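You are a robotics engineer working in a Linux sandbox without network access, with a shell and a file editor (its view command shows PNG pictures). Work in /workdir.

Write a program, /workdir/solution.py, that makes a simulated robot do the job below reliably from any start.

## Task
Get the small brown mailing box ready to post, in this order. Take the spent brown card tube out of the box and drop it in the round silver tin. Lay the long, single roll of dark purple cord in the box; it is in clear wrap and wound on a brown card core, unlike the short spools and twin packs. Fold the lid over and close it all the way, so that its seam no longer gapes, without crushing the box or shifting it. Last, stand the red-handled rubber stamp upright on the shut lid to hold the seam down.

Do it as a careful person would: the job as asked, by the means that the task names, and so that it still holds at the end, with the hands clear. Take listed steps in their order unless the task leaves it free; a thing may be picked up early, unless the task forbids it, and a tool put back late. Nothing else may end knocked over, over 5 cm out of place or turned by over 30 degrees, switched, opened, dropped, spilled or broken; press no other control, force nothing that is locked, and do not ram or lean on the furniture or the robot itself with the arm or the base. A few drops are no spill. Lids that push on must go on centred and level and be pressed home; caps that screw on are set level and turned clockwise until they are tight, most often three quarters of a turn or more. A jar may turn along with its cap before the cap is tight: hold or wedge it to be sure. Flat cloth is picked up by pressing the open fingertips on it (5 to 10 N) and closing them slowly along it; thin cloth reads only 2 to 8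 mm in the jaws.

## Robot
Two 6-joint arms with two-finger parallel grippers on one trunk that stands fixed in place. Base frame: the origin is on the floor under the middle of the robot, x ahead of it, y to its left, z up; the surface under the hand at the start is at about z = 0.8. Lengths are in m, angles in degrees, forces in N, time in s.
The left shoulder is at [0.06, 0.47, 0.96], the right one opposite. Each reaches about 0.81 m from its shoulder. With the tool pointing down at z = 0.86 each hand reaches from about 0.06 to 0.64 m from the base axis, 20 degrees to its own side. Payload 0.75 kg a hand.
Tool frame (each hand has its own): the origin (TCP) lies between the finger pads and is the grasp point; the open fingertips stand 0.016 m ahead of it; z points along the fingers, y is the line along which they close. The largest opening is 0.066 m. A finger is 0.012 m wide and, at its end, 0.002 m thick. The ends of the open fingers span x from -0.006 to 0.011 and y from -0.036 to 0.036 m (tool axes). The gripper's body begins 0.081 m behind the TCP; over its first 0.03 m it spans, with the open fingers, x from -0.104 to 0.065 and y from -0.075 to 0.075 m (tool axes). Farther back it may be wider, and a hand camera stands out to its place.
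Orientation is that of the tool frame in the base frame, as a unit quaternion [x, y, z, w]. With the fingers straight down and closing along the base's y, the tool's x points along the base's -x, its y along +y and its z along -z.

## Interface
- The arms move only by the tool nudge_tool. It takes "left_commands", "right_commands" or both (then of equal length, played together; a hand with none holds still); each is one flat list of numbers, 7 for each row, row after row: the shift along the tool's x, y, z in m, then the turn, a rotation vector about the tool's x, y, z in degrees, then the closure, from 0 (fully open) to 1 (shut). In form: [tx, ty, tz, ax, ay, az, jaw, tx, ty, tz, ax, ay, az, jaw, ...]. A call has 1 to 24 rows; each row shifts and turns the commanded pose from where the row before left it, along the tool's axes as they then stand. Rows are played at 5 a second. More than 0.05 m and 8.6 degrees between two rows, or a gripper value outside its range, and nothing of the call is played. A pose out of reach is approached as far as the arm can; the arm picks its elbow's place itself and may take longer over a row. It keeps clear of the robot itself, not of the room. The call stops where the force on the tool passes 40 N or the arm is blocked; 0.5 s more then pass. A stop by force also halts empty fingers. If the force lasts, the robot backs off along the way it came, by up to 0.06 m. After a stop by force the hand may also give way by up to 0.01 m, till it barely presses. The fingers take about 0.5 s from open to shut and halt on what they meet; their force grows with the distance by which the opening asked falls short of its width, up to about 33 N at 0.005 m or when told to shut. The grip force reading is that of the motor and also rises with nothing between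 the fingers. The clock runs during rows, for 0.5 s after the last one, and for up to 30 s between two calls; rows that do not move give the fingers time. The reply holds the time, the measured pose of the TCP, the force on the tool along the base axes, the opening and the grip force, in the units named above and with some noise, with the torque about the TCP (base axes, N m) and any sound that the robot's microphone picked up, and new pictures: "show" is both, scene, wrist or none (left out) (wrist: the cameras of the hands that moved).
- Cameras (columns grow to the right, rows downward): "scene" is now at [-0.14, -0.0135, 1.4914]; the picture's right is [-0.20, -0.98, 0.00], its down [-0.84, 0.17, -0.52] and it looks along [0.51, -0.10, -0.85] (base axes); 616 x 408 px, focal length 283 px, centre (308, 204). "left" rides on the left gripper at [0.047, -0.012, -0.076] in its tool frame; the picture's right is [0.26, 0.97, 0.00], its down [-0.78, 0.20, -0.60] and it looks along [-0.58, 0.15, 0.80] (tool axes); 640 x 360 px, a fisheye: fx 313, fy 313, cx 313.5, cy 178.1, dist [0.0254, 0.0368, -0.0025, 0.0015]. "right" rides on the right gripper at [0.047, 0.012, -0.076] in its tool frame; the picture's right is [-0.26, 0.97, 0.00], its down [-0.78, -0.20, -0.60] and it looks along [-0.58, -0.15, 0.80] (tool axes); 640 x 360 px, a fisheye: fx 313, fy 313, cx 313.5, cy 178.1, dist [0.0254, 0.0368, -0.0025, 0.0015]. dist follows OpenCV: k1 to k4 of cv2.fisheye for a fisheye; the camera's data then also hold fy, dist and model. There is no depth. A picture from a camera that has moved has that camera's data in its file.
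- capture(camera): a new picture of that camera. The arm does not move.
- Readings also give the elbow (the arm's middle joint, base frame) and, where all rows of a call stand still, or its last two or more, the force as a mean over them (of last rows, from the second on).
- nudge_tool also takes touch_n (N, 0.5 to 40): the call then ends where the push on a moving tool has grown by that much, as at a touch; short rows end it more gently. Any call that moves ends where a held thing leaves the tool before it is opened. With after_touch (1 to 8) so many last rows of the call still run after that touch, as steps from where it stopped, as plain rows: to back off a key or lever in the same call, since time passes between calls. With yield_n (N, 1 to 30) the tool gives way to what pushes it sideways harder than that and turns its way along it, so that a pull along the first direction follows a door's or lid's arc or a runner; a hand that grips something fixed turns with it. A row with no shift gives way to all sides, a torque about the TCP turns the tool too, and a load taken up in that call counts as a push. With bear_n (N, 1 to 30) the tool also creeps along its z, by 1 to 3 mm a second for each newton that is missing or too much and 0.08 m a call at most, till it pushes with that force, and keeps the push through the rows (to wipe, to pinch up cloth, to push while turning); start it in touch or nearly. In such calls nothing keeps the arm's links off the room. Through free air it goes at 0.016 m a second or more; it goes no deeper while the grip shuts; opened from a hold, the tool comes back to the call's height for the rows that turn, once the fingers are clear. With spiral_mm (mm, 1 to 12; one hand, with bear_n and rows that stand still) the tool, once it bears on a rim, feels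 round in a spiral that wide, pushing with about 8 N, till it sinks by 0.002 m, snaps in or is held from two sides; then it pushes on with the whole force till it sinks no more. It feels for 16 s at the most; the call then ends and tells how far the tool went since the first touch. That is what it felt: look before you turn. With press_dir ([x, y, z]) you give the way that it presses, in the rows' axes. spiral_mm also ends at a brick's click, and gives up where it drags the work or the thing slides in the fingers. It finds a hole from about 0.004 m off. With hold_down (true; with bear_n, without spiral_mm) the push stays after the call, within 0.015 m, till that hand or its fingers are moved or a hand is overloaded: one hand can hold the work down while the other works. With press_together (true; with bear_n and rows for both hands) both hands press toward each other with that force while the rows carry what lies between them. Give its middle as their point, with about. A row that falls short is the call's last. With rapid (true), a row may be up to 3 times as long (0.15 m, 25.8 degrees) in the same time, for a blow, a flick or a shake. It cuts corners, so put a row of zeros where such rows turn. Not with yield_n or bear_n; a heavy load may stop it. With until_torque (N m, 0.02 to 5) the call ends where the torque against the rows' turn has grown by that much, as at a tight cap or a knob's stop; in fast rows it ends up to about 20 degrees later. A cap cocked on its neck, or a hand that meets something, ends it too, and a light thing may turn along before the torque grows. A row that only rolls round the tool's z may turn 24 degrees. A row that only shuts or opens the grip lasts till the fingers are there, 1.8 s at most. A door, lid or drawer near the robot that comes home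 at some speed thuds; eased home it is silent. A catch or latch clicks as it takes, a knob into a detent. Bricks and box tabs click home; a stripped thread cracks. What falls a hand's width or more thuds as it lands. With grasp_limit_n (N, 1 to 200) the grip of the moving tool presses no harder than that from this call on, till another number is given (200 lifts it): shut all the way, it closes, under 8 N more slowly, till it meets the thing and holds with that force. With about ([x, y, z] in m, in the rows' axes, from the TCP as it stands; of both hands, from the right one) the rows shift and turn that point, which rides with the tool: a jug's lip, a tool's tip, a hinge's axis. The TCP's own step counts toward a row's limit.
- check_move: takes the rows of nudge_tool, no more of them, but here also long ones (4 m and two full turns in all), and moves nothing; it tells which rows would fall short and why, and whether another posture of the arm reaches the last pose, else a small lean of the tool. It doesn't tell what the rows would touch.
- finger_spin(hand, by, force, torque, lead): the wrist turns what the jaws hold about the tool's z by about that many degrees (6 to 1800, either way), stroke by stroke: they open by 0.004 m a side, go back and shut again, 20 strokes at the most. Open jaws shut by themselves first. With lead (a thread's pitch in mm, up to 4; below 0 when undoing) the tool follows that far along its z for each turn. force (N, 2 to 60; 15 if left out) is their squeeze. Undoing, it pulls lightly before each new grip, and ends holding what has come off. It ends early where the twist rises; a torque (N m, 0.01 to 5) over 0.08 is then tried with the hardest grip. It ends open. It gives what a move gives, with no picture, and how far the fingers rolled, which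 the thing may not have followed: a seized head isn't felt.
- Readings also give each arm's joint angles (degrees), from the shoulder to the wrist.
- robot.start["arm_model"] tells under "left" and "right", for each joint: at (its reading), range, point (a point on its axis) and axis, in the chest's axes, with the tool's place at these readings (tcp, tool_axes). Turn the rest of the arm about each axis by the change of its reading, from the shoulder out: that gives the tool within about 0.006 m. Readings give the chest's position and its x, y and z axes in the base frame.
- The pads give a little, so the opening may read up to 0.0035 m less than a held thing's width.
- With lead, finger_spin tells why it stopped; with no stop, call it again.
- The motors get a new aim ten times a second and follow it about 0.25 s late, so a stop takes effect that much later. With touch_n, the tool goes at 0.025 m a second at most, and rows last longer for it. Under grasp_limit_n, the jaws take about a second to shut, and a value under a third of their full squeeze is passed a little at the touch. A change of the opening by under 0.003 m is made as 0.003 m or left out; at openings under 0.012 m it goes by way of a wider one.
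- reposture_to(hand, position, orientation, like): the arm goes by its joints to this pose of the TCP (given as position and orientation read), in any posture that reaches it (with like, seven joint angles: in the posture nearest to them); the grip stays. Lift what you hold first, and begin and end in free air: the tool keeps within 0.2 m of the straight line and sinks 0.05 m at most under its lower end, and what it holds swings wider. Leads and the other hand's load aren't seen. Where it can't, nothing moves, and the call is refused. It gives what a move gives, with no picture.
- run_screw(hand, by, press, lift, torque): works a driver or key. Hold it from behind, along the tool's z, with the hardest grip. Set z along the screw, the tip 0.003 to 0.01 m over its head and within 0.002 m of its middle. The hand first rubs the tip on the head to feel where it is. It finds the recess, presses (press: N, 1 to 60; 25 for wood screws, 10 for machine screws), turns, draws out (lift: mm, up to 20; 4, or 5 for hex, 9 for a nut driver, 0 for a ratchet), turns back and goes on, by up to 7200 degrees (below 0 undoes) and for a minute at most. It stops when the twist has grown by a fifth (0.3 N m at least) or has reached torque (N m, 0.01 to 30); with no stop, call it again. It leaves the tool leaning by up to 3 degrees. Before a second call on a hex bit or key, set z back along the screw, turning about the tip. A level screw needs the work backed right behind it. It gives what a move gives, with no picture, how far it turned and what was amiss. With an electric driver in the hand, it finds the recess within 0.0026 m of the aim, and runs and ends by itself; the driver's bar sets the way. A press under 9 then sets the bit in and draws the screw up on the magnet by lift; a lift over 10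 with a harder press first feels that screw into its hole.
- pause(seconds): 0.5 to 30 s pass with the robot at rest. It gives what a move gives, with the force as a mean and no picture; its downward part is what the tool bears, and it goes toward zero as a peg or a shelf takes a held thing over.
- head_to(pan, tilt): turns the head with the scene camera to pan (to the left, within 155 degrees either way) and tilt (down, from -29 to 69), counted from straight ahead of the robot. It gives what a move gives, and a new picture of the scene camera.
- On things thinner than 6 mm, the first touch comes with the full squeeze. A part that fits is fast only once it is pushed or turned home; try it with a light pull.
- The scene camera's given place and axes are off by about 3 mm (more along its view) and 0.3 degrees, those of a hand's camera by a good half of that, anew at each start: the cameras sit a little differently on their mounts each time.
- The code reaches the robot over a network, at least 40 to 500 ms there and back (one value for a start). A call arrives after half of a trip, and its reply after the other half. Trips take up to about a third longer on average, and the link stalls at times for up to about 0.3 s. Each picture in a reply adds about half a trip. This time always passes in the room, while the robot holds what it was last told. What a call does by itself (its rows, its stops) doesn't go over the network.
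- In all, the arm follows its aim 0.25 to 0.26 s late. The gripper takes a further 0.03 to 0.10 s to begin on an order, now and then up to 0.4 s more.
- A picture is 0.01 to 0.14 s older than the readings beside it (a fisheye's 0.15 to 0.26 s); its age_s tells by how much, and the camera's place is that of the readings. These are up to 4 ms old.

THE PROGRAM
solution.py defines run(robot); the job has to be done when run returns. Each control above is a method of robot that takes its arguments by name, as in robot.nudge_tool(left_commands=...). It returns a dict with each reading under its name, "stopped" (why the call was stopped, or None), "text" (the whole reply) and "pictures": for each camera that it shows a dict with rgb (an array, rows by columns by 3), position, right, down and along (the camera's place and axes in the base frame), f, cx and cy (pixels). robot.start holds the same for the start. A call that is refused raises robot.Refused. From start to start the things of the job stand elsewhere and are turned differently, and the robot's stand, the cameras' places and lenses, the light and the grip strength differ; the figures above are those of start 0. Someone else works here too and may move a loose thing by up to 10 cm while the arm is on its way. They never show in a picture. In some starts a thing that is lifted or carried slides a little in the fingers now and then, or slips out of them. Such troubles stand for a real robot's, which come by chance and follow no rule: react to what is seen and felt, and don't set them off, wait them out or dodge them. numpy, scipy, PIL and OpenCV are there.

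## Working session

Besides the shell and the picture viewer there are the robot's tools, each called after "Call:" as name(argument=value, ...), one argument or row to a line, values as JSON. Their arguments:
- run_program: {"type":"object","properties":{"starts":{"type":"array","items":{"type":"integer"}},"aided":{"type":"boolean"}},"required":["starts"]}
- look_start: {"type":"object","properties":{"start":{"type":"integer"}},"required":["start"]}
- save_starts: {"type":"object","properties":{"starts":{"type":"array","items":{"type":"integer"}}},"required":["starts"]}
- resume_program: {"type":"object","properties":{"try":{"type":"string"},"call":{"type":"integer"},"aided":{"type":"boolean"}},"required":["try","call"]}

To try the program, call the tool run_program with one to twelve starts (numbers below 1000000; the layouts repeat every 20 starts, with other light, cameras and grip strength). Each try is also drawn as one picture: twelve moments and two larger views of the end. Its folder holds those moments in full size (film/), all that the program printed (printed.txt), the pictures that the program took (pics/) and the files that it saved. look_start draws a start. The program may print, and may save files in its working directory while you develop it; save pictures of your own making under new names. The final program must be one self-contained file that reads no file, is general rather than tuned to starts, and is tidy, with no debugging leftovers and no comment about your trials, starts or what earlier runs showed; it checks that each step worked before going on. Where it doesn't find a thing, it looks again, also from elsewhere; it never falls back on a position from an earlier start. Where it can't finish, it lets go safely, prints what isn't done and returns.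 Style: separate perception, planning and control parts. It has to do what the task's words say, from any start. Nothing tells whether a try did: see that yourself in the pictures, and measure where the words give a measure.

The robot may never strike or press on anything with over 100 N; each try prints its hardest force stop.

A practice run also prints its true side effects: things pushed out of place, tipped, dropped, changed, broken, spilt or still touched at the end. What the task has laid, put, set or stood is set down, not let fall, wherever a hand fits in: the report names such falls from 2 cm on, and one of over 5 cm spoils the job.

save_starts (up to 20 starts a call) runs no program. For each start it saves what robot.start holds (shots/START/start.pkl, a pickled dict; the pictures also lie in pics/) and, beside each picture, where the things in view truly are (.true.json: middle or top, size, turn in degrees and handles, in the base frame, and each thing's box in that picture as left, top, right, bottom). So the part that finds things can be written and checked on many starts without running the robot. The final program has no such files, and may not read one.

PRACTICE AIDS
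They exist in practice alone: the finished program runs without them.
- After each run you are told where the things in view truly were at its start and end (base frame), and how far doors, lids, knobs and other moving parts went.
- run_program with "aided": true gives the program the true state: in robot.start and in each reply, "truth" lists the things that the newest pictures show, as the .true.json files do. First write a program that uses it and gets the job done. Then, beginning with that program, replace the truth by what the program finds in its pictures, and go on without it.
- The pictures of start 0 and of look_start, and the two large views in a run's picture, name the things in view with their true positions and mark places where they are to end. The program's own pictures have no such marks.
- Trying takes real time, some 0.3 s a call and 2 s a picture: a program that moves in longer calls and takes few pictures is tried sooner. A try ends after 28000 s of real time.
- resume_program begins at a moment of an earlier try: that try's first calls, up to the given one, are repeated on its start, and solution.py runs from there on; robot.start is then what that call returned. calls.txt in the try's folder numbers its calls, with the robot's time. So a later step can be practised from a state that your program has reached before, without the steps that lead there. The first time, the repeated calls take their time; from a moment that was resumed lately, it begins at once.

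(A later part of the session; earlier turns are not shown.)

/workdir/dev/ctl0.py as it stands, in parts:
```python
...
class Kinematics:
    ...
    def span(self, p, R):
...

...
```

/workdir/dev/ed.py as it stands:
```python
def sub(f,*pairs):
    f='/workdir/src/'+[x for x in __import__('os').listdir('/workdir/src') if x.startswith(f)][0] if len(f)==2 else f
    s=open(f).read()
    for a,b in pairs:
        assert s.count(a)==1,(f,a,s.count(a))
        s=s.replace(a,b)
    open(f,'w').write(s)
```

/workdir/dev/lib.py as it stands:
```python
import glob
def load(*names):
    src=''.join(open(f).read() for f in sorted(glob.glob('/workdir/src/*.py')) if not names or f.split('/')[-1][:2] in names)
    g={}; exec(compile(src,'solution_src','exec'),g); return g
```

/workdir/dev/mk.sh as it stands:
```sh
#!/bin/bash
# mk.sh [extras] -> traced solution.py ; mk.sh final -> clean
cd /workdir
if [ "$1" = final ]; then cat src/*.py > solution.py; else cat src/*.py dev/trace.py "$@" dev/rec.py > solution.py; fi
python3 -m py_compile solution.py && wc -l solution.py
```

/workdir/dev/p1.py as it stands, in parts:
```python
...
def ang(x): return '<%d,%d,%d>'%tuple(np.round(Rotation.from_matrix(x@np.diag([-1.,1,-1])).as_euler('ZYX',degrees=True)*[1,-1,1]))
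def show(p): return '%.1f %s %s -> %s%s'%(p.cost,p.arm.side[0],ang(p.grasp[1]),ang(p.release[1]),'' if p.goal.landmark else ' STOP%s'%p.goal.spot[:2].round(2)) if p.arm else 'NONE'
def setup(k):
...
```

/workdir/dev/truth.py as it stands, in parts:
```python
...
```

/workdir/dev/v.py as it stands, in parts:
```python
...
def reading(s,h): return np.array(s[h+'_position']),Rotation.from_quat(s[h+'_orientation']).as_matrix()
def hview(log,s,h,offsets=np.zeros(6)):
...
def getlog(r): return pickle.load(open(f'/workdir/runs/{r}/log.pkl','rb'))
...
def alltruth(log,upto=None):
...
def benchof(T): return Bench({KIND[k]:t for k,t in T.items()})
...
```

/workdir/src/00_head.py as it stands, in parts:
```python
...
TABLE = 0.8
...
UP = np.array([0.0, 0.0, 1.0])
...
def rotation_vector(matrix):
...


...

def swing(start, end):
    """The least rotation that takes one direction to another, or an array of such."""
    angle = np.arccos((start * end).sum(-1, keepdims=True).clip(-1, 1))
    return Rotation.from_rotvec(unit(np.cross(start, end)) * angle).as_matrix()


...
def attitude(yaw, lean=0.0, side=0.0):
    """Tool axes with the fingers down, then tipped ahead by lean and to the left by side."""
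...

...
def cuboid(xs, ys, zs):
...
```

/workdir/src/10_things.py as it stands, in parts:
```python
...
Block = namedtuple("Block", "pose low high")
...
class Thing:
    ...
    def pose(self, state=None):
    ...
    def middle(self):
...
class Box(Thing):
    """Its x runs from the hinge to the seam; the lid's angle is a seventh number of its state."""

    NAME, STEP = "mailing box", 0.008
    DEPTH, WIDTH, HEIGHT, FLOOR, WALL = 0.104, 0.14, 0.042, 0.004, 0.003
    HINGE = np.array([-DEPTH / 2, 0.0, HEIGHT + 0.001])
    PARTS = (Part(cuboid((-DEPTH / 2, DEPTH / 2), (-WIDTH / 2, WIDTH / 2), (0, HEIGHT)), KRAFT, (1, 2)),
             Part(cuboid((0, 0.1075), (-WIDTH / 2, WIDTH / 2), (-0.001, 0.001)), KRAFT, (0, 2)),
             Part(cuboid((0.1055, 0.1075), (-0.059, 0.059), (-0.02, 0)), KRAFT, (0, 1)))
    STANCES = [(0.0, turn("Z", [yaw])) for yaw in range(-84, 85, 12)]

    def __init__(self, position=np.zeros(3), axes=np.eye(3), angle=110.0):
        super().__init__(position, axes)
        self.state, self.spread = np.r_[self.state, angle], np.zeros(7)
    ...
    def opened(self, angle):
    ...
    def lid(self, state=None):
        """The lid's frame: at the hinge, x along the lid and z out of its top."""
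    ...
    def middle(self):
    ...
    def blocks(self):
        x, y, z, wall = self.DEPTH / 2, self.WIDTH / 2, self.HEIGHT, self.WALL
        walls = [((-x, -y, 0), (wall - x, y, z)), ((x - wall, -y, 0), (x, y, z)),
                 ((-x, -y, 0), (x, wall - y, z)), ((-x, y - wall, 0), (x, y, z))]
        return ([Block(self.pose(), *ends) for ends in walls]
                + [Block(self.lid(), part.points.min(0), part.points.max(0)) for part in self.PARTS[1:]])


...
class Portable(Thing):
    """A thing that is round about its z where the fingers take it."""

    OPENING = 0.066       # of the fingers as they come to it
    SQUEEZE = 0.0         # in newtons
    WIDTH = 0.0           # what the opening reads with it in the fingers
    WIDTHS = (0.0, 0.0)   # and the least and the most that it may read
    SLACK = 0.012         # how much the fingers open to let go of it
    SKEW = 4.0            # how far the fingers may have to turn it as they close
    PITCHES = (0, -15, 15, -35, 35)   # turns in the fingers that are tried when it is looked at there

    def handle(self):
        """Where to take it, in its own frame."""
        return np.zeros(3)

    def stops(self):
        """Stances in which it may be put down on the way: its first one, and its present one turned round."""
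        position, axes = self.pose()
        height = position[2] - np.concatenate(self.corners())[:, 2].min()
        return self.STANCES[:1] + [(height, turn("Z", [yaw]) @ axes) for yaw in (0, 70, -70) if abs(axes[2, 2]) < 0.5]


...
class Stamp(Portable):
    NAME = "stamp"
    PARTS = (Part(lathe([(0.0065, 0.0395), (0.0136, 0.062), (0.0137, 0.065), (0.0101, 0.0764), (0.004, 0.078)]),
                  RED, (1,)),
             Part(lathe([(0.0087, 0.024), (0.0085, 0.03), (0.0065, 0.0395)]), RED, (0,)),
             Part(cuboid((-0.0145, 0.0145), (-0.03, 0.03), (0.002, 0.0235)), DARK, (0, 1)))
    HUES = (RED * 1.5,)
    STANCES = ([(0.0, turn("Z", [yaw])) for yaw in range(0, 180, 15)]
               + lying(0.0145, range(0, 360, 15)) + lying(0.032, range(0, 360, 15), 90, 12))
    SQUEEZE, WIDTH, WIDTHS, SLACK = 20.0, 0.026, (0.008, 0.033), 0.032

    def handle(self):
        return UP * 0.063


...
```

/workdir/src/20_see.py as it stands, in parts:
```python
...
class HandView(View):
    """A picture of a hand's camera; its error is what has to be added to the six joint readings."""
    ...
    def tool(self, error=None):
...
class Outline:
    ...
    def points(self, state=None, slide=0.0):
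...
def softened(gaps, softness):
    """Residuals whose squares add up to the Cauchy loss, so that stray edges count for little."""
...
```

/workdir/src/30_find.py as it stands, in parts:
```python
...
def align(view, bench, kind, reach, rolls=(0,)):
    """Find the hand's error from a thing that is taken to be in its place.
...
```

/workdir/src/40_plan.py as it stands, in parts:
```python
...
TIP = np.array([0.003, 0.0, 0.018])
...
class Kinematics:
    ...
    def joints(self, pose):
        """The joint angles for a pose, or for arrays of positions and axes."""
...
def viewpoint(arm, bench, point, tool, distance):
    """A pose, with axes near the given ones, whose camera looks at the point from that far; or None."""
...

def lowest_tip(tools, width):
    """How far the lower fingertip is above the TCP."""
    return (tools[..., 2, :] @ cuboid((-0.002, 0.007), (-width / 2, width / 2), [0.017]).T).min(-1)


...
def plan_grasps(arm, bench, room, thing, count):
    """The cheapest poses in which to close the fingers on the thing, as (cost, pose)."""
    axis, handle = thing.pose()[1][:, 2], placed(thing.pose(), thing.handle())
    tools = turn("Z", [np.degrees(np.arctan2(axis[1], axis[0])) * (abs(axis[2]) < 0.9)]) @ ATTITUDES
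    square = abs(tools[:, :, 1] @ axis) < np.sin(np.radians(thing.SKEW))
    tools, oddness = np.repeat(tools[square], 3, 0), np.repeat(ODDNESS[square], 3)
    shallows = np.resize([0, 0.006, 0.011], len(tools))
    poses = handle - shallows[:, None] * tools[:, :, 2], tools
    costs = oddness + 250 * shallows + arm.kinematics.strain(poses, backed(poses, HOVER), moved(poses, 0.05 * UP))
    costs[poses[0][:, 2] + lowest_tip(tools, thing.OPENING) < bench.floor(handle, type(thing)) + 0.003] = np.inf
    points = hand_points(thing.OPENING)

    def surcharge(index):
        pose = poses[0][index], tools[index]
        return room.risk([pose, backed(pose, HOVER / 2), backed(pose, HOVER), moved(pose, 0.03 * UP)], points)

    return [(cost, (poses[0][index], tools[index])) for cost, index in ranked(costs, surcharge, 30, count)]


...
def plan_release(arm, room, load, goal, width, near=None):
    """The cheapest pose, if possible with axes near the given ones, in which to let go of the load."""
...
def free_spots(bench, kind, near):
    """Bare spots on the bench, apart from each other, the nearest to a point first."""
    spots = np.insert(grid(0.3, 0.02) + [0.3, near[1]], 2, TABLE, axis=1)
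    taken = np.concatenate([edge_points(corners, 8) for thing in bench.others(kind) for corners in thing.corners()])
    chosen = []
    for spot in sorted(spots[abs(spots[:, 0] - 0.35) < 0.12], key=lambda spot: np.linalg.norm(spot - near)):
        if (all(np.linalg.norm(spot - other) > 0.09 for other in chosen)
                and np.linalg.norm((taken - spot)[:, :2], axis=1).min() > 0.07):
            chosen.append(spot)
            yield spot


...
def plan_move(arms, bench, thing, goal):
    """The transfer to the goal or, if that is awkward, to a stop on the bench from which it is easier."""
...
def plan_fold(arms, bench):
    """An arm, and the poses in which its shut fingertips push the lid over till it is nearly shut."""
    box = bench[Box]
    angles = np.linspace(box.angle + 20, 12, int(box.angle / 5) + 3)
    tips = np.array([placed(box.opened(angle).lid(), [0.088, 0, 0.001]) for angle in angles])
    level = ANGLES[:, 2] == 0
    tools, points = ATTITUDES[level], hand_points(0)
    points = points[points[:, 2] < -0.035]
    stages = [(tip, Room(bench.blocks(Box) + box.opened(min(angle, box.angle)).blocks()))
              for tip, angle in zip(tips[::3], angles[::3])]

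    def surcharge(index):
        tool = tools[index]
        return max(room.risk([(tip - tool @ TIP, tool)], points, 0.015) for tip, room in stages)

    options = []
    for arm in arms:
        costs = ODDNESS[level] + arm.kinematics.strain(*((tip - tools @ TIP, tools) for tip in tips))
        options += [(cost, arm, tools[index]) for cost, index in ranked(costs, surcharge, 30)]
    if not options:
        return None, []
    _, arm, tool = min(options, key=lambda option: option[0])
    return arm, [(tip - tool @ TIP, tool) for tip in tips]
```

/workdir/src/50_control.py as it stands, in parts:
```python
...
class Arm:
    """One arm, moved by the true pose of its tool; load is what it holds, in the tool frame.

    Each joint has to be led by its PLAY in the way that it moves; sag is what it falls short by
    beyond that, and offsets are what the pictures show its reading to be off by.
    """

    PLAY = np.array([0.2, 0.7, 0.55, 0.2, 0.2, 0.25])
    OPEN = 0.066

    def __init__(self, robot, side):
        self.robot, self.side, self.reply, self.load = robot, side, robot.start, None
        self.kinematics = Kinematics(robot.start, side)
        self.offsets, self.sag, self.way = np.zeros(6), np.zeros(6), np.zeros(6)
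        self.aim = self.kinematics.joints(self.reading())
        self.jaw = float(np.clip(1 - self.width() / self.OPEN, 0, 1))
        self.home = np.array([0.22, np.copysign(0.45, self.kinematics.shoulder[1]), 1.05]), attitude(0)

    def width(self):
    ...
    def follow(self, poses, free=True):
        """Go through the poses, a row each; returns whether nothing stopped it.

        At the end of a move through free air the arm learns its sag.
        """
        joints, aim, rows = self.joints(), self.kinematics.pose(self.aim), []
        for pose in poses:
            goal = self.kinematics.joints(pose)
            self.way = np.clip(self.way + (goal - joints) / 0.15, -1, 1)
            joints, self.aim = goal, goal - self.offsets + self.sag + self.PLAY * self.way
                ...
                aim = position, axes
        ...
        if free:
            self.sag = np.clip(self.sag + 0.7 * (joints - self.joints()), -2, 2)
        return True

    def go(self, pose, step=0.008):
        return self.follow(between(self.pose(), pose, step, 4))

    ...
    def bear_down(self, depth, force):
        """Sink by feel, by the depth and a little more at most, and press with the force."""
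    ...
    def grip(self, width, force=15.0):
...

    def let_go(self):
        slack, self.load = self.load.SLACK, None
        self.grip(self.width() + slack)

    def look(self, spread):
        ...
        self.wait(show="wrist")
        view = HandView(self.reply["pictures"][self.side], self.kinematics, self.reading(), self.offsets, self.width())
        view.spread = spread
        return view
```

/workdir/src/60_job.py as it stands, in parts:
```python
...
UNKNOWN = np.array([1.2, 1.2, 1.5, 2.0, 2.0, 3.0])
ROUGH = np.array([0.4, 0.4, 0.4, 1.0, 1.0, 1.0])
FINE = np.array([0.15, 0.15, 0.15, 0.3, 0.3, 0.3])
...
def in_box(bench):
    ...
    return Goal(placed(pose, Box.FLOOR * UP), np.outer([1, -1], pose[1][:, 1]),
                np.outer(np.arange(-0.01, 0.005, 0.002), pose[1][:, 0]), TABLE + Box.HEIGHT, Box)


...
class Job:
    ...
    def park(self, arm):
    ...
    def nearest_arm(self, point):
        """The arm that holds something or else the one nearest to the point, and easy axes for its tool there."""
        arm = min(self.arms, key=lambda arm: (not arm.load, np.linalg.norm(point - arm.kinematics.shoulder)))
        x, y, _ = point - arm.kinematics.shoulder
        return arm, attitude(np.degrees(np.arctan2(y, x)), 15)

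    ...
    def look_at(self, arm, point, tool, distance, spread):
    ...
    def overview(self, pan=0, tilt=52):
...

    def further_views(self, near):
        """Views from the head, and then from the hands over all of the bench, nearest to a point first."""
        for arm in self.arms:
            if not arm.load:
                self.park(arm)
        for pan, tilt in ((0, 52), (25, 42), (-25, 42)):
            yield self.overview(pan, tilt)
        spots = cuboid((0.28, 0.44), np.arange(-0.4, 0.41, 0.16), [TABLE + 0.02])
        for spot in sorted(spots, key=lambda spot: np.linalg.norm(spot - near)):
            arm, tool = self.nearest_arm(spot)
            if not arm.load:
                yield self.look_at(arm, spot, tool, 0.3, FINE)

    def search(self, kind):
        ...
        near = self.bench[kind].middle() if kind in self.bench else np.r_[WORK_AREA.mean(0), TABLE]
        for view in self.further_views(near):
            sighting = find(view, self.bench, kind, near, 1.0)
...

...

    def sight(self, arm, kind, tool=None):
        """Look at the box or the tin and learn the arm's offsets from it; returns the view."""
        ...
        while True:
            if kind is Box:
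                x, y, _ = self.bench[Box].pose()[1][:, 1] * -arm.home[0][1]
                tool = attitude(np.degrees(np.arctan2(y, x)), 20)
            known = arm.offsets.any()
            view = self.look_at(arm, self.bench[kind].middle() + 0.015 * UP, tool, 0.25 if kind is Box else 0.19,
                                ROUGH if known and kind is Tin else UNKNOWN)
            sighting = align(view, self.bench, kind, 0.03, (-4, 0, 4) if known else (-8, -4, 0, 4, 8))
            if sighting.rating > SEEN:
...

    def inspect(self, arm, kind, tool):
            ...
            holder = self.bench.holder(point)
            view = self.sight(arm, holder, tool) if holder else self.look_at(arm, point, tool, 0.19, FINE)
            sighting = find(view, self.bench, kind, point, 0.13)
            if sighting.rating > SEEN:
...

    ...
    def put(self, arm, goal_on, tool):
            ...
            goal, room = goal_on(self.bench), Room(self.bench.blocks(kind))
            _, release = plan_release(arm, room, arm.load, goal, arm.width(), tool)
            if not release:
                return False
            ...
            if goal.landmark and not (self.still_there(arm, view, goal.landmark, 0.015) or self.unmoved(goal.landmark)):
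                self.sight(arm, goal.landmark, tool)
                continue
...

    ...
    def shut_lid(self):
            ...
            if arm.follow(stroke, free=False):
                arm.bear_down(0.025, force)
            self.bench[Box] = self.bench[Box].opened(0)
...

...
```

View /workdir/start0/pics/000_scene.png

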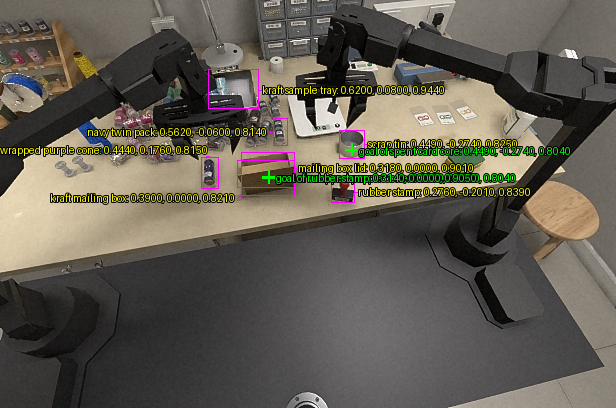

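```bash
cd /workdir/dev && cat > e1.py <<'E'
from ed import sub
sub('20',
('''    def project(self, points, error=None):''','''    def doubts(self, error):
        """What speaks against an error beyond its spread, as residuals."""
        return []

    def project(self, points, error=None):'''),
('''    """A picture of a hand's camera; its error is what has to be added to the six joint readings."""

    def __init__(self, picture, kinematics, reading, offsets, width):''','''    """A picture of a hand's camera; its error is what has to be added to the six joint readings.

    The tool is known to be about lift higher than its reading.
    """

    def __init__(self, picture, kinematics, reading, offsets, width, lift=0.0):'''),
('''        self.error = offsets.copy()
''','''        self.error, self.height = offsets.copy(), reading[0][2] + lift
'''),
('''    def from_tool(self):''','''    def doubts(self, error):
        return [(self.tool(error)[0][2] - self.height) / 0.001]

    def from_tool(self):'''),
('''softened(gaps, softness), numbers]''','''softened(gaps, softness), numbers, self.view.doubts(error)]'''))
E
python3 e1.py && cat > q11.py <<'E'
from v import *
R=pickle.load(open('ref.pkl','rb'))
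import sys
for sig in (1,.002,.001):
  HandView.doubts=lambda self,e:[(self.tool(e)[0][2]-self.height)/sig]
  A=[];Rr=[]
  for (r,h),(e,I) in R.items():
    log=getlog(r)
    for i in I[::2]:
      B=benchof(alltruth(log,i)); v=hview(log,log[i],h); v.spread=UNKNOWN; S=align(v,B,Box,.03,(-4,0,4))
      A.append((v.tool(S.error)[0]-v.tool(e)[0])*1e3); Rr.append(rotation_vector(v.tool(S.error)[1]@v.tool(e)[1].T))
  print(sig,'rms',np.sqrt(np.mean(np.square(A),0)).round(1),'max',abs(np.array(A)).max(0).round(1),'rot',np.sqrt(np.mean(np.square(Rr),0)).round(1))
  for r in ('012_start1','013_start1','013_start8'):
    log=getlog(r); o=[]
    for i,s in enumerate(log):
      for nm,ra,t,e in s.get('seen',[]):
        if nm=='align' and t and t[0]=='Box' and ra>.6:
          h=list(s['pictures'])[0]; B=benchof(alltruth(log,i)); v=hview(log,s,h); v.spread=UNKNOWN; S=align(v,B,Box,.03,(-4,0,4))
          o.append('%d%s %.2f %s lid%+.0f'%(i,h[0],S.rating,((v.tool(S.error)[0]-v.tool()[0])*1e3).round().astype(int),S.thing.angle-B[Box].angle))
    print('  ',r,' | '.join(o))
E
python3 q11.py; grep -h -B1 feel_floor ../runs/01[23]*/out.txt | cut -c1-100
```

```text
1 rms [2.4 0.9 1.4] max [5.8 2.5 3.1] rot [0.5 0.3 1.1]
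   012_start1 5r 0.93 [-1  0  3] lid-1 | 27l 0.80 [0 2 9] lid-6
   013_start1 5r 0.91 [0 1 2] lid+0 | 11r 0.95 [0 1 2] lid+0 | 35l 0.81 [0 2 9] lid-3 | 94l 0.82 [0 4 6] lid-1 | 104r 0.99 [ 0  2 -1] lid-1 | 106r 0.97 [ 0  3 -1] lid-1 | 118r 0.75 [ 2  1 -3] lid-3 | 126r 0.97 [0 2 2] lid+1
   013_start8 5r 0.93 [0 0 1] lid+0 | 49l 0.85 [-2  6 -2] lid+0 | 72l 0.89 [-2  6 -2] lid+0 | 80l 0.99 [-2  4 -5] lid-1 | 82l 0.96 [-2  4 -5] lid-1 | 103l 0.94 [-2  5 -4] lid+0
0.002 rms [2.6 0.9 1.5] max [6.2 1.9 4. ] rot [0.5 0.4 1.1]
   012_start1 5r 0.93 [0 0 2] lid-1 | 27l 0.74 [2 4 5] lid-8
   013_start1 5r 0.91 [0 1 1] lid+0 | 11r 0.95 [1 1 1] lid+0 | 35l 0.81 [1 4 3] lid-1 | 94l 0.86 [1 4 2] lid-0 | 104r 0.94 [0 2 0] lid-0 | 106r 0.97 [ 0  3 -1] lid-1 | 118r 0.73 [ 1  0 -1] lid-2 | 126r 0.98 [0 2 1] lid+1
   013_start8 5r 0.92 [0 0 1] lid+0 | 49l 0.84 [-2  6 -1] lid+0 | 72l 0.92 [-3  5 -1] lid+0 | 80l 0.98 [-2  5 -3] lid+1 | 82l 0.97 [-2  5 -3] lid+1 | 103l 0.97 [-2  5 -2] lid+1
0.001 rms [2.8 1.  2. ] max [6.5 2.3 5.1] rot [0.7 0.4 1.1]
   012_start1 5r 0.92 [ 1 -1  1] lid-1 | 27l 0.72 [4 5 2] lid-10
   013_start1 5r 0.94 [0 1 1] lid+0 | 11r 0.98 [1 0 1] lid+0 | 35l 0.79 [1 5 1] lid-0 | 94l 0.84 [1 4 1] lid-0 | 104r 0.93 [0 2 0] lid-0 | 106r 0.99 [0 3 0] lid-1 | 118r 0.71 [ 1  0 -1] lid-2 | 126r 0.98 [0 2 1] lid+1
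   013_start8 5r 0.94 [0 0 1] lid+0 | 49l 0.83 [-2  6 -1] lid+0 | 72l 0.93 [-3  5  0] lid-0 | 80l 0.98 [-2  4 -1] lid+1 | 82l 0.97 [-2  4 -1] lid+1 | 103l 0.96 [-2  4 -1] lid+1
  50 bear_down left 0.027 3 => None at [0.4346 0.1784 0.832 ] w0.066 F[ 0. -1.  9.] 0s
  50 feel_floor left 0.8 => True at [0.4346 0.1784 0.8181] w0.066 F[ 0. -1.  9.] 0s
--
  79 bear_down left 0.028 3 => None at [0.4607 0.1412 0.8248] w0.066 F[-2.  3.  8.] 0s
  79 feel_floor left 0.8 => True at [0.4607 0.1412 0.818 ] w0.066 F[-2.  3.  8.] 0s
--
  56 bear_down left 0.024 3 => None at [0.4265 0.277  0.8234] w0.066 F[1. 1. 7.] 0s
  56 feel_floor left 0.8 => True at [0.4265 0.277  0.8173] w0.066 F[1. 1. 7.] 0s
```

```bash
cd /workdir/dev && cat > e2.py <<'E'
from ed import sub
sub('20',('self.height) / 0.001]','self.height) / 0.002]'))
sub('10',
('''        return ([Block(self.pose(), *ends) for ends in walls]
                + [Block(self.lid(), part.points.min(0), part.points.max(0)) for part in self.PARTS[1:]])''',
'''        lid = self.opened(self.angle + self.GIVE * (self.angle > 90)).lid()
        return ([Block(self.pose(), *ends) for ends in walls]
                + [Block(lid, part.points.min(0), part.points.max(0)) for part in self.PARTS[1:]])'''),
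('''    HINGE = np.array([-DEPTH''','''    GIVE = 3.0            # how far the open lid swings back freely if it is brushed
    HINGE = np.array([-DEPTH'''),
('''    PITCHES = (0, -15, 15, -35, 35) ''','''    LEAN = -10            # of the hand that looks for it on the bench
    PITCHES = (0, -15, 15, -35, 35) '''),
('''    SQUEEZE, WIDTH, WIDTHS, SLACK = 20.0, 0.026, (0.008, 0.033), 0.032''','''    SQUEEZE, WIDTH, WIDTHS, SLACK, LEAN = 20.0, 0.026, (0.008, 0.033), 0.032, 15'''),
)
sub('50',
('''        self.offsets, self.sag, self.way = np.zeros(6), np.zeros(6), np.zeros(6)
''','''        self.offsets, self.sag, self.way, self.lift = np.zeros(6), np.zeros(6), np.zeros(6), 0.0
'''),
('''    beyond that, and offsets are what the pictures show its reading to be off by.''','''    beyond that, and offsets are what the pictures show its reading to be off by. lift is how much
    higher than its reading the tool was felt to be.'''),
(''' - self.joints()
        return True

    def rise''',''' - self.joints()
        self.lift = self.pose()[0][2] - self.reading()[0][2]
        return True

    def rise'''),
('''    def let_go(self):
        slack, self.load = self.load.SLACK, None
        self.grip(self.width() + slack)
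''','''    def span(self):
        """How wide the load may be between the fingers once it rests."""
        return max(self.width(), self.load.WIDTH)

    def let_go(self):
        width, self.load = self.span() + self.load.SLACK, None
        self.grip(width)
'''),
('''        view = HandView(self.reply["pictures"][self.side], self.kinematics, self.reading(), self.offsets, self.width())
''','''        picture = self.reply["pictures"][self.side]
        view = HandView(picture, self.kinematics, self.reading(), self.offsets, self.width(), self.lift)
'''))
sub('40',
('''spots[abs(spots[:, 0] - 0.35) < 0.12]''','''spots[abs(spots[:, 0] - 0.34) < 0.09]'''),
('''def lowest_tip(''','''def heading(tool):
    """The yaw of the tool's attitude."""
    return np.degrees(np.arctan2(-tool[1, 0], -tool[0, 0]))


def lowest_tip('''),
('''in which its shut fingertips push the lid over till it is nearly shut."""''','''in which its shut fingertips push the lid over and ease it home."""'''),
('''    angles = np.linspace(box.angle + 20, 12, int(box.angle / 5) + 3)
''','''    angles = np.r_[np.arange(box.angle + 20, 12, -5), np.arange(10, -1, -0.6)]
'''),
('''*((tip - tools @ TIP, tools) for tip in tips))''','''*((tip - tools @ TIP, tools) for tip, _ in stages))'''),
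)
sub('60',
('''np.arange(-0.01, 0.005, 0.002)''','''np.arange(-0.016, 0.011, 0.002)'''),
('''    def further_views(self, near):
        """Views from the head, and then from the hands over all of the bench, nearest to a point first."""
        for arm in self.arms:
            if not arm.load:
                self.park(arm)
        for pan, tilt in ((0, 52), (25, 42), (-25, 42)):
            yield self.overview(pan, tilt)
        spots = cuboid((0.28, 0.44), np.arange(-0.4, 0.41, 0.16), [TABLE + 0.02])
        for spot in sorted(spots, key=lambda spot: np.linalg.norm(spot - near)):
            arm, tool = self.nearest_arm(spot)
            if not arm.load:
                yield self.look_at(arm, spot, tool, 0.3, FINE)
''','''    def further_views(self, near, small):
        """Views from the head, unless the thing is small, and from the hands over all of the bench."""
        for pan, tilt in () if small else ((0, 52), (25, 42), (-25, 42)):
            for arm in self.arms:
                if not arm.load:
                    self.park(arm)
            yield self.overview(pan, tilt)
        spots = [near, *cuboid((0.28, 0.44), np.arange(-0.4, 0.41, 0.16), [TABLE + 0.02])]
        for spot in sorted(spots, key=lambda spot: np.linalg.norm(spot - near)):
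            arm, tool = self.nearest_arm(spot)
            if not arm.load:
                yield self.look_at(arm, spot, attitude(heading(tool), -10), 0.28, FINE)
'''),
('''self.further_views(near):''','''self.further_views(near, kind is Tube):'''),
('''    def sight(self, arm, kind, tool=None):''','''    def sight(self, arm, kind):'''),
('''            if kind is Box:
                x, y, _ = self.bench[Box].pose()[1][:, 1] * -arm.home[0][1]
                tool = attitude(np.degrees(np.arctan2(y, x)), 20)
            known = arm.offsets.any()
            view = self.look_at(arm, self.bench[kind].middle() + 0.015 * UP, tool, 0.25 if kind is Box else 0.19,
                                ROUGH if known and kind is Tin else UNKNOWN)
''','''            known, point = arm.offsets.any(), self.bench[kind].middle() + 0.015 * UP
            if kind is Box:
                across = self.bench[Box].pose()[1][:, 1] * -arm.home[0][1]
                view = self.look_at(arm, point, attitude(bearing(across), 20), 0.28, UNKNOWN)
            else:
                tool = attitude(bearing(point - arm.kinematics.shoulder), -10)
                view = self.look_at(arm, point, tool, 0.19, ROUGH if known else UNKNOWN)
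'''),
('''            view = self.sight(arm, holder, tool) if holder else self.look_at(arm, point, tool, 0.19, FINE)
''','''            tool = attitude(heading(tool), kind.LEAN)
            view = self.sight(arm, holder) if holder else self.look_at(arm, point, tool, 0.19, FINE)
'''),
('''        x, y, _ = point - arm.kinematics.shoulder
        return arm, attitude(np.degrees(np.arctan2(y, x)), 15)''','''        return arm, attitude(bearing(point - arm.kinematics.shoulder), 15)'''),
('''self.sight(arm, goal.landmark, tool)''','''self.sight(arm, goal.landmark)'''),
('''            _, release = plan_release(arm, room, arm.load, goal, arm.width(), tool)
            if not release:''','''            _, release = plan_release(arm, room, arm.load, goal, arm.span(), tool)
            if not release:'''),
('''            _, release = plan_release(arm, room, arm.load, goal, arm.width(), tool)
            if release and''','''            _, release = plan_release(arm, room, arm.load, goal, arm.span(), tool)
            if release and'''),
('''arm.bear_down(0.025, force)''','''arm.bear_down(0.006, force)'''),
)
sub('40',('''    return np.degrees(np.arctan2(-tool[1, 0], -tool[0, 0]))''','''    return bearing(-tool[:, 0])'''),
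('''[np.degrees(np.arctan2(axis[1], axis[0])) * (abs''','''[bearing(axis) * (abs'''))
sub('00',('''def swing(''','''def bearing(vector):
    return np.degrees(np.arctan2(vector[1], vector[0]))


def swing('''))
E
python3 e2.py && bash mk.sh && cat > q12.py <<'E'
from p1 import *
for k in (0,1,2,3,5,8,15):
  arms,B=setup(k); o=[]
  for a in arms:
    for K,d,lean in ((Tin,.19,-10),(Roll,.19,-10),(Box,.28,20)):
      if (a.side=='left')!=(B[K].state[1]>0) and K is not Box: continue
      p=B[K].middle()+.015*UP; t=attitude(bearing(p-a.kinematics.shoulder) if K is Tin else 0 if K is Roll else -90*np.sign(a.home[0][1]),lean)
      v=viewpoint(a,B,p,t,d); o.append('%s %s %s>%s e%d'%(a.side[0],K.__name__,ang(t),ang(v[1]),a.kinematics.joints(v)[2]))
  del B[Tube]; print(k,*o,show(plan_move(arms,B,B[Roll],in_box(B))),sep=' | ')
E
python3 q12.py
```

```text
1533 solution.py
0 | l Roll <0,-10,0>><0,-6,0> e67 | l Box <-90,20,0>><-90,20,0> e77 | r Tin <27,-10,0>><30,2,0> e90 | r Box <90,20,0>><90,20,0> e77 | 10.1 l <0,10,0> -> <-88,11,-8>
1 | l Roll <0,-10,0>><0,-6,0> e67 | l Box <-90,20,0>><-90,20,0> e77 | r Tin <50,-10,0>><50,-10,0> e79 | r Box <90,20,0>><90,20,0> e77 | 10.0 l <0,10,0> -> <-88,11,-8>
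2 | l Roll <0,-10,0>><0,-6,0> e67 | l Box <-90,20,0>><-90,20,0> e77 | r Tin <47,-10,0>><47,-10,0> e93 | r Box <90,20,0>><90,20,0> e77 | 10.0 l <0,10,0> -> <-88,11,-8>
3 | l Roll <0,-10,0>><0,-6,0> e67 | l Box <-90,20,0>><-90,20,0> e77 | r Tin <24,-10,0>><30,2,0> e91 | r Box <90,20,0>><90,20,0> e77 | 10.1 l <0,10,0> -> <-88,11,-8>
5 | l Roll <0,-10,0>><0,-6,0> e83 | l Box <-90,20,0>><-90,20,0> e91 | r Tin <47,-10,0>><47,-10,0> e42 | r Box <90,20,0>><90,20,0> e55 | 8.5 l <0,2,0> -> <-90,3,-8>
8 | l Roll <0,-10,0>><0,-6,0> e83 | l Box <-90,20,0>><-90,20,0> e91 | r Tin <38,-10,0>><45,-6,0> e63 | r Box <90,20,0>><90,20,0> e55 | 8.5 l <0,2,0> -> <-90,3,-8>
15 | l Roll <0,-10,0>><0,-6,0> e76 | l Box <-90,20,0>><-90,20,0> e84 | r Tin <55,-10,0>><55,-10,0> e79 | r Box <90,20,0>><90,20,0> e67 | 8.5 l <0,2,0> -> <-90,3,-8>
```

Call:
run_program(
  starts=[0,22,23,25,30,35],
  aided=true,
)

```text
start 0: the program ran to its end; ended at 241 s after 97 calls; force stops 0; side effects: none; picture: runs/014_start0/film.png
truly, at the start (base frame, m): spent card core middle [0.39, 0.0, 0.825], turned -90.0 degrees; scrap tin top [0.449, -0.274, 0.804], turned -103.0 degrees; wrapped purple cone middle [0.444, 0.176, 0.815], turned -90.0 degrees; mailing box top [0.39, 0.0, 0.804], turned 90.0 degrees; mailing box lid middle [0.318, 0.0, 0.901], turned to 110.0 degrees (shut 0.0, open 115.0); rubber stamp middle [0.276, -0.201, 0.839], turned -111.0 degrees; mailing box top top [0.314, 0.0, 0.905], turned 90.0 degrees; kraft mailing box middle [0.39, 0.0, 0.821], turned 90.0 degrees; scrap tin middle [0.449, -0.274, 0.825], turned -103.0 degrees; bench scale tare button middle [0.544, -0.255, 0.819], slid to -0.0 (shut 0.0, open 0.002); whale-fall blue cord spool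 middle [0.603, 0.089, 0.922], turned -90.0 degrees; prussian blue cord spool middle [0.603, 0.118, 0.922], turned -90.0 degrees; jade blue cord spool middle [0.603, 0.059, 0.922], turned -90.0 degrees; iceland blue cord spool middle [0.603, 0.148, 0.922], turned -90.0 degrees; navy twin pack middle [0.562, -0.06, 0.814], turned -93.0 degrees; kraft sample tray middle [0.62, 0.08, 0.944], turned -90.0 degrees
truly, at the end (base frame, m): spent card core middle [0.453, -0.271, 0.825], turned -74.0 degrees; scrap tin top [0.449, -0.274, 0.804], turned -103.0 degrees; wrapped purple cone middle [0.392, -0.007, 0.818], turned -179.0 degrees; mailing box top [0.395, 0.0, 0.804], turned 89.0 degrees; mailing box lid middle [0.404, 0.0, 0.842], turned to -0.0 degrees (shut 0.0, open 115.0); rubber stamp middle [0.415, 0.003, 0.883], turned -95.0 degrees; mailing box top top [0.41, 0.0, 0.844], turned 89.0 degrees; sponge middle [0.32, -0.6, 0.816]; scrap tin middle [0.449, -0.274, 0.825], turned -103.0 degrees; spray bottle trigger middle [0.388, -0.807, 1.025], turned to -0.0 degrees (shut 0.0, open 20.0); empty bobbin middle [0.535, 0.545, 0.822], turned 110.0 degrees; wrapped ivory spool middle [0.554, 0.444, 0.814], turned 46.0 degrees; wrapped coral spool middle [0.538, 0.336, 0.814], turned 72.0 degrees; wrapped lilac spool middle [0.527, 0.292, 0.814], turned 174.0 degrees; red cord sample sachet middle [0.55, -0.565, 0.801], turned -86.0 degrees; blue cord cone middle [0.605, 0.5, 0.862], turned -90.0 degrees
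truly, parts that move: mailing box lid turns from 0 (shut) to 115 (open) degrees: 110 at the start, -0 to 110.5 on the way, -0 at the end; bench scale tare button slides from 0 (shut) to 2 (open) mm: -0 at the start, -0 to -0 on the way, -0 at the end; spray bottle trigger turns from 0 (shut) to 20 (open) degrees: -0 at the start, -0 to -0 on the way, -0 at the end
The box is ready to post.

start 22: the program ran to its end; ended at 154 s after 65 calls; force stops 0; side effects: none; picture: runs/014_start22/film.png
truly, at the start (base frame, m): scrap tin top [0.303, -0.207, 0.804], turned -32.0 degrees; wrapped purple cone middle [0.444, 0.176, 0.815], turned -90.0 degrees; mailing box lid middle [0.318, 0.0, 0.901], turned to 110.0 degrees (shut 0.0, open 115.0); rubber stamp middle [0.41, -0.277, 0.839], turned -136.0 degrees; mailing box top top [0.314, 0.0, 0.905], turned 90.0 degrees; scrap tin middle [0.303, -0.207, 0.825], turned -32.0 degrees; kraft mailing box middle [0.39, 0.0, 0.821], turned 90.0 degrees; whale-fall blue cord spool middle [0.603, 0.089, 0.922], turned -90.0 degrees; prussian blue cord spool middle [0.603, 0.118, 0.922], turned -90.0 degrees; jade blue cord spool middle [0.603, 0.059, 0.922], turned -90.0 degrees; iceland blue cord spool middle [0.603, 0.148, 0.922], turned -90.0 degrees; kraft sample tray middle [0.62, 0.08, 0.944], turned -90.0 degrees; moonlight blue cord spool middle [0.632, 0.088, 0.956], turned -90.0 degrees; wave blue cord spool middle [0.632, 0.118, 0.956], turned -90.0 degrees; wrapped dusky rose spool middle [0.549, 0.158, 0.815], turned -17.0 degrees; sea blue cord spool middle [0.632, 0.147, 0.956], turned -90.0 degrees
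truly, at the end (base frame, m): spent card core middle [0.297, -0.213, 0.825], turned -118.0 degrees; scrap tin top [0.303, -0.207, 0.804], turned -32.0 degrees; wrapped purple cone middle [0.382, 0.128, 0.814], turned -89.0 degrees; mailing box top [0.376, -0.012, 0.804], turned 90.0 degrees; mailing box lid middle [0.304, -0.012, 0.901], turned to 110.2 degrees (shut 0.0, open 115.0); rubber stamp middle [0.41, -0.277, 0.839], turned -136.0 degrees; mailing box top top [0.299, -0.012, 0.905], turned 90.0 degrees; sponge middle [0.32, -0.6, 0.816]; scrap tin middle [0.303, -0.207, 0.825], turned -32.0 degrees; spray bottle trigger middle [0.388, -0.807, 1.025], turned to -0.0 degrees (shut 0.0, open 20.0); empty bobbin middle [0.535, 0.545, 0.822], turned 110.0 degrees; empty bobbin middle [0.525, 0.59, 0.822], turned 70.0 degrees; wrapped ivory spool middle [0.554, 0.444, 0.814], turned 46.0 degrees; wrapped coral spool middle [0.538, 0.336, 0.814], turned 72.0 degrees; wrapped lilac spool middle [0.527, 0.292, 0.814], turned 174.0 degrees; red cord sample sachet middle [0.55, -0.565, 0.801], turned -86.0 degrees
truly, parts that move: mailing box lid turns from 0 (shut) to 115 (open) degrees: 110 at the start, 110 to 110.2 on the way, 110.2 at the end; bench scale tare button slides from 0 (shut) to 2 (open) mm: -0 at the start, -0 to -0 on the way, -0 at the end; spray bottle trigger turns from 0 (shut) to 20 (open) degrees: -0 at the start, -0 to -0 on the way, -0 at the end
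Stopped: the mailing box is nowhere to be seen.
Not done: lay the roll of cord in the box; close the lid; stand the stamp on the lid.

start 23: the program ran to its end; ended at 154 s after 66 calls; force stops 0; side effects: none; picture: runs/014_start23/film.png
truly, at the start (base frame, m): spent card core middle [0.39, 0.0, 0.825], turned -90.0 degrees; scrap tin top [0.453, -0.295, 0.804], turned -90.0 degrees; wrapped purple cone middle [0.444, 0.176, 0.815], turned -90.0 degrees; mailing box top [0.39, 0.0, 0.804], turned 90.0 degrees; mailing box lid middle [0.318, 0.0, 0.901], turned to 110.0 degrees (shut 0.0, open 115.0); rubber stamp middle [0.333, -0.304, 0.839], turned 86.0 degrees; mailing box top top [0.314, 0.0, 0.905], turned 90.0 degrees; kraft mailing box middle [0.39, 0.0, 0.821], turned 90.0 degrees; scrap tin middle [0.453, -0.295, 0.825], turned -90.0 degrees; whale-fall blue cord spool middle [0.603, 0.089, 0.922], turned -90.0 degrees; jade blue cord spool middle [0.603, 0.059, 0.922], turned -90.0 degrees; prussian blue cord spool middle [0.603, 0.118, 0.922], turned -90.0 degrees; iceland blue cord spool middle [0.603, 0.148, 0.922], turned -90.0 degrees; kraft sample tray middle [0.62, 0.08, 0.944], turned -90.0 degrees; moonlight blue cord spool middle [0.632, 0.088, 0.956], turned -90.0 degrees; wave blue cord spool middle [0.632, 0.118, 0.956], turned -90.0 degrees
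truly, at the end (base frame, m): spent card core middle [0.442, -0.294, 0.825], turned -178.0 degrees; wrapped purple cone middle [0.377, 0.136, 0.815], turned -92.0 degrees; mailing box top [0.38, -0.008, 0.804], turned 91.0 degrees; mailing box lid middle [0.307, -0.01, 0.901], turned to 110.5 degrees (shut 0.0, open 115.0); rubber stamp middle [0.333, -0.304, 0.839], turned 86.0 degrees; mailing box top top [0.303, -0.01, 0.905], turned 91.0 degrees; sponge middle [0.32, -0.6, 0.816]; scrap tin middle [0.453, -0.295, 0.825], turned -90.0 degrees; empty bobbin middle [0.525, 0.59, 0.822], turned 70.0 degrees; wrapped ivory spool middle [0.554, 0.444, 0.814], turned 46.0 degrees; wrapped coral spool middle [0.538, 0.336, 0.814], turned 72.0 degrees; wrapped lilac spool middle [0.527, 0.292, 0.814], turned 174.0 degrees; red cord sample sachet middle [0.55, -0.565, 0.801], turned -86.0 degrees; blue cord cone middle [0.605, 0.5, 0.862], turned -90.0 degrees; blossom twin pack middle [0.585, 0.389, 0.814], turned -52.0 degrees; green cord sample sachet middle [0.54, -0.645, 0.801], turned -96.0 degrees
truly, parts that move: mailing box lid turns from 0 (shut) to 115 (open) degrees: 110 at the start, 110 to 110.5 on the way, 110.5 at the end; bench scale tare button slides from 0 (shut) to 2 (open) mm: -0 at the start, -0 to -0 on the way, -0 at the end; spray bottle trigger turns from 0 (shut) to 20 (open) degrees: -0 at the start, -0 to -0 on the way, -0 at the end; printer power switch turns from -12 (shut) to 12 (open) degrees: -12 at the start, -12 to -12 on the way, -12 at the end; print button slides from 0 (shut) to 2 (open) mm: -0 at the start, -0 to -0 on the way, -0 at the end
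Stopped: the mailing box is nowhere to be seen.
Not done: lay the roll of cord in the box; close the lid; stand the stamp on the lid.

start 25: the program ran to its end; ended at 216 s after 77 calls; force stops 0; side effects: none; picture: runs/014_start25/film.png
truly, at the start (base frame, m): spent card core middle [0.39, 0.1, 0.825], turned -90.0 degrees; scrap tin top [0.412, -0.088, 0.804], turned -139.0 degrees; wrapped purple cone middle [0.444, 0.276, 0.815], turned -90.0 degrees; mailing box top [0.39, 0.1, 0.804], turned 90.0 degrees; mailing box lid middle [0.318, 0.1, 0.901], turned to 110.0 degrees (shut 0.0, open 115.0); rubber stamp middle [0.3, -0.183, 0.839], turned 72.0 degrees; mailing box top top [0.314, 0.1, 0.905], turned 90.0 degrees; scrap tin middle [0.412, -0.088, 0.825], turned -139.0 degrees; iceland blue cord spool middle [0.603, 0.248, 0.922], turned -90.0 degrees; prussian blue cord spool middle [0.603, 0.218, 0.922], turned -90.0 degrees; kraft mailing box middle [0.39, 0.1, 0.821], turned 90.0 degrees; whale-fall blue cord spool middle [0.603, 0.189, 0.922], turned -90.0 degrees; sea blue cord spool middle [0.632, 0.247, 0.956], turned -90.0 degrees; wave blue cord spool middle [0.632, 0.218, 0.956], turned -90.0 degrees; jade blue cord spool middle [0.603, 0.159, 0.922], turned -90.0 degrees; moonlight blue cord spool middle [0.632, 0.188, 0.956], turned -90.0 degrees
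truly, at the end (base frame, m): spent card core middle [0.417, -0.096, 0.825], turned -43.0 degrees; scrap tin top [0.412, -0.088, 0.804], turned -139.0 degrees; wrapped purple cone middle [0.399, 0.082, 0.826], turned 44.0 degrees; mailing box lid middle [0.415, 0.092, 0.851], turned to 8.6 degrees (shut 0.0, open 115.0); rubber stamp middle [0.3, -0.183, 0.839], turned 72.0 degrees; mailing box top top [0.421, 0.092, 0.854], turned 90.0 degrees; sponge middle [0.32, -0.5, 0.816]; spray bottle trigger middle [0.388, -0.707, 1.025], turned to -0.0 degrees (shut 0.0, open 20.0); spray bottle middle [0.42, -0.725, 0.935], turned -30.0 degrees; wrapped lilac spool middle [0.527, 0.391, 0.814], turned 174.0 degrees; wrapped coral spool middle [0.538, 0.436, 0.814], turned 72.0 degrees; red cord sample sachet middle [0.55, -0.465, 0.801], turned -86.0 degrees; green cord sample sachet middle [0.54, -0.545, 0.801], turned -96.0 degrees; wrapped ivory spool middle [0.554, 0.543, 0.814], turned 46.0 degrees; blossom twin pack middle [0.585, 0.489, 0.814], turned -52.0 degrees; empty bobbin middle [0.535, 0.645, 0.822], turned 110.0 degrees
truly, parts that move: mailing box lid turns from 0 (shut) to 115 (open) degrees: 110 at the start, 8.4 to 110.9 on the way, 8.6 at the end; bench scale tare button slides from 0 (shut) to 2 (open) mm: -0 at the start, -0 to -0 on the way, -0 at the end; spray bottle trigger turns from 0 (shut) to 20 (open) degrees: -0 at the start, -0 to -0 on the way, -0 at the end
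Stopped: the lid would not shut.
Not done: close the lid; stand the stamp on the lid.

start 30: the program ran to its end; ended at 274 s after 89 calls; force stops 0; side effects: none; picture: runs/014_start30/film.png
truly, at the start (base frame, m): spent card core middle [0.39, 0.1, 0.825], turned -90.0 degrees; scrap tin top [0.442, -0.182, 0.804], turned 84.0 degrees; wrapped purple cone middle [0.444, 0.276, 0.815], turned -90.0 degrees; mailing box top [0.39, 0.1, 0.804], turned 90.0 degrees; mailing box lid middle [0.318, 0.1, 0.901], turned to 110.0 degrees (shut 0.0, open 115.0); rubber stamp middle [0.381, -0.069, 0.839], turned 18.0 degrees; mailing box top top [0.314, 0.1, 0.905], turned 90.0 degrees; kraft mailing box middle [0.39, 0.1, 0.821], turned 90.0 degrees; prussian blue cord spool middle [0.603, 0.218, 0.922], turned -90.0 degrees; iceland blue cord spool middle [0.603, 0.248, 0.922], turned -90.0 degrees; whale-fall blue cord spool middle [0.603, 0.189, 0.922], turned -90.0 degrees; jade blue cord spool middle [0.603, 0.159, 0.922], turned -90.0 degrees; wave blue cord spool middle [0.632, 0.218, 0.956], turned -90.0 degrees; sea blue cord spool middle [0.632, 0.247, 0.956], turned -90.0 degrees; moonlight blue cord spool middle [0.632, 0.188, 0.956], turned -90.0 degrees; kraft sample tray middle [0.62, 0.18, 0.944], turned -90.0 degrees
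truly, at the end (base frame, m): spent card core middle [0.447, -0.175, 0.826], turned -144.0 degrees; wrapped purple cone middle [0.378, 0.082, 0.826], turned -170.0 degrees; mailing box top [0.395, 0.1, 0.804], turned 90.0 degrees; mailing box lid middle [0.319, 0.1, 0.899], turned to 115.0 degrees (shut 0.0, open 115.0); rubber stamp middle [0.381, -0.069, 0.839], turned 18.0 degrees; mailing box top top [0.314, 0.1, 0.903], turned 90.0 degrees; sponge middle [0.32, -0.5, 0.816]; spray bottle trigger middle [0.388, -0.707, 1.025], turned to -0.0 degrees (shut 0.0, open 20.0); wrapped lilac spool middle [0.527, 0.391, 0.814], turned 174.0 degrees; wrapped coral spool middle [0.538, 0.436, 0.814], turned 72.0 degrees; spray bottle middle [0.42, -0.725, 0.935], turned -30.0 degrees; wrapped ivory spool middle [0.554, 0.543, 0.814], turned 46.0 degrees; wrapped dusky rose spool middle [0.55, 0.258, 0.815], turned -17.0 degrees; kraft mailing box middle [0.395, 0.1, 0.821], turned 90.0 degrees; blossom twin pack middle [0.585, 0.489, 0.814], turned -52.0 degrees; clear pack of orange cord middle [0.587, 0.364, 0.815], turned -90.0 degrees
truly, parts that move: mailing box lid turns from 0 (shut) to 115 (open) degrees: 110 at the start, 110 to 115 on the way, 115 at the end; bench scale tare button slides from 0 (shut) to 2 (open) mm: -0 at the start, -0 to -0 on the way, -0 at the end; spray bottle trigger turns from 0 (shut) to 20 (open) degrees: -0 at the start, -0 to -0 on the way, -0 at the end
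! 44 stopped in row 9 (left hand): the held thing left the tool; the commanded pose is now the measured one []
Stopped: the roll of cord is nowhere to be seen.
Not done: lay the roll of cord in the box; close the lid; stand the stamp on the lid.

start 35: the program ran to its end; ended at 191 s after 84 calls; force stops 1, the hardest at 47 N; side effects: none; picture: runs/014_start35/film.png
truly, at the start (base frame, m): spent card core middle [0.39, 0.05, 0.825], turned -90.0 degrees; scrap tin top [0.296, -0.128, 0.804], turned -77.0 degrees; wrapped purple cone middle [0.444, 0.226, 0.815], turned -90.0 degrees; mailing box top [0.39, 0.05, 0.804], turned 90.0 degrees; mailing box lid middle [0.318, 0.05, 0.901], turned to 110.0 degrees (shut 0.0, open 115.0); rubber stamp middle [0.394, -0.27, 0.839], turned 16.0 degrees; mailing box top top [0.314, 0.05, 0.905], turned 90.0 degrees; scrap tin middle [0.296, -0.128, 0.825], turned -77.0 degrees; kraft mailing box middle [0.39, 0.05, 0.821], turned 90.0 degrees; jade blue cord spool middle [0.603, 0.109, 0.922], turned -90.0 degrees; whale-fall blue cord spool middle [0.603, 0.139, 0.922], turned -90.0 degrees; prussian blue cord spool middle [0.603, 0.168, 0.922], turned -90.0 degrees; iceland blue cord spool middle [0.603, 0.198, 0.922], turned -90.0 degrees; moonlight blue cord spool middle [0.632, 0.138, 0.956], turned -90.0 degrees; kraft sample tray middle [0.62, 0.13, 0.944], turned -90.0 degrees; wave blue cord spool middle [0.632, 0.168, 0.956], turned -90.0 degrees
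truly, at the end (base frame, m): spent card core middle [0.291, -0.135, 0.825], turned -134.0 degrees; scrap tin top [0.296, -0.128, 0.804], turned -77.0 degrees; wrapped purple cone middle [0.401, 0.2, 0.814], turned 174.0 degrees; mailing box top [0.398, 0.043, 0.804], turned 90.0 degrees; mailing box lid middle [0.321, 0.044, 0.899], turned to 115.0 degrees (shut 0.0, open 115.0); rubber stamp middle [0.394, -0.27, 0.839], turned 16.0 degrees; mailing box top top [0.317, 0.044, 0.903], turned 90.0 degrees; sponge middle [0.32, -0.55, 0.816]; scrap tin middle [0.296, -0.128, 0.825], turned -77.0 degrees; wrapped coral spool middle [0.538, 0.386, 0.814], turned 72.0 degrees; wrapped lilac spool middle [0.527, 0.342, 0.814], turned 174.0 degrees; red cord sample sachet middle [0.55, -0.515, 0.801], turned -86.0 degrees; wrapped ivory spool middle [0.554, 0.494, 0.814], turned 46.0 degrees; spray bottle middle [0.42, -0.775, 0.935], turned -30.0 degrees; green cord sample sachet middle [0.54, -0.595, 0.801], turned -96.0 degrees; blossom twin pack middle [0.585, 0.439, 0.814], turned -52.0 degrees
truly, parts that move: mailing box lid turns from 0 (shut) to 115 (open) degrees: 110 at the start, 110 to 115 on the way, 115 at the end; bench scale tare button slides from 0 (shut) to 2 (open) mm: -0 at the start, -0 to -0 on the way, -0 at the end; spray bottle trigger turns from 0 (shut) to 20 (open) degrees: -0 at the start, -0 to -0 on the way, -0 at the end
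! 52 stopped in row 10 (left hand): the force on the tool passed its limit at 47 N (the readings are from after the stop); the commanded pose is now the measured one []
Stopped: the mailing box is nowhere to be seen.
Not done: lay the roll of cord in the box; close the lid; stand the stamp on the lid.
```

```bash
ls /workdir/runs | tail -7
```

```text
013_start8
014_start0
014_start22
014_start23
014_start25
014_start30
014_start35
```

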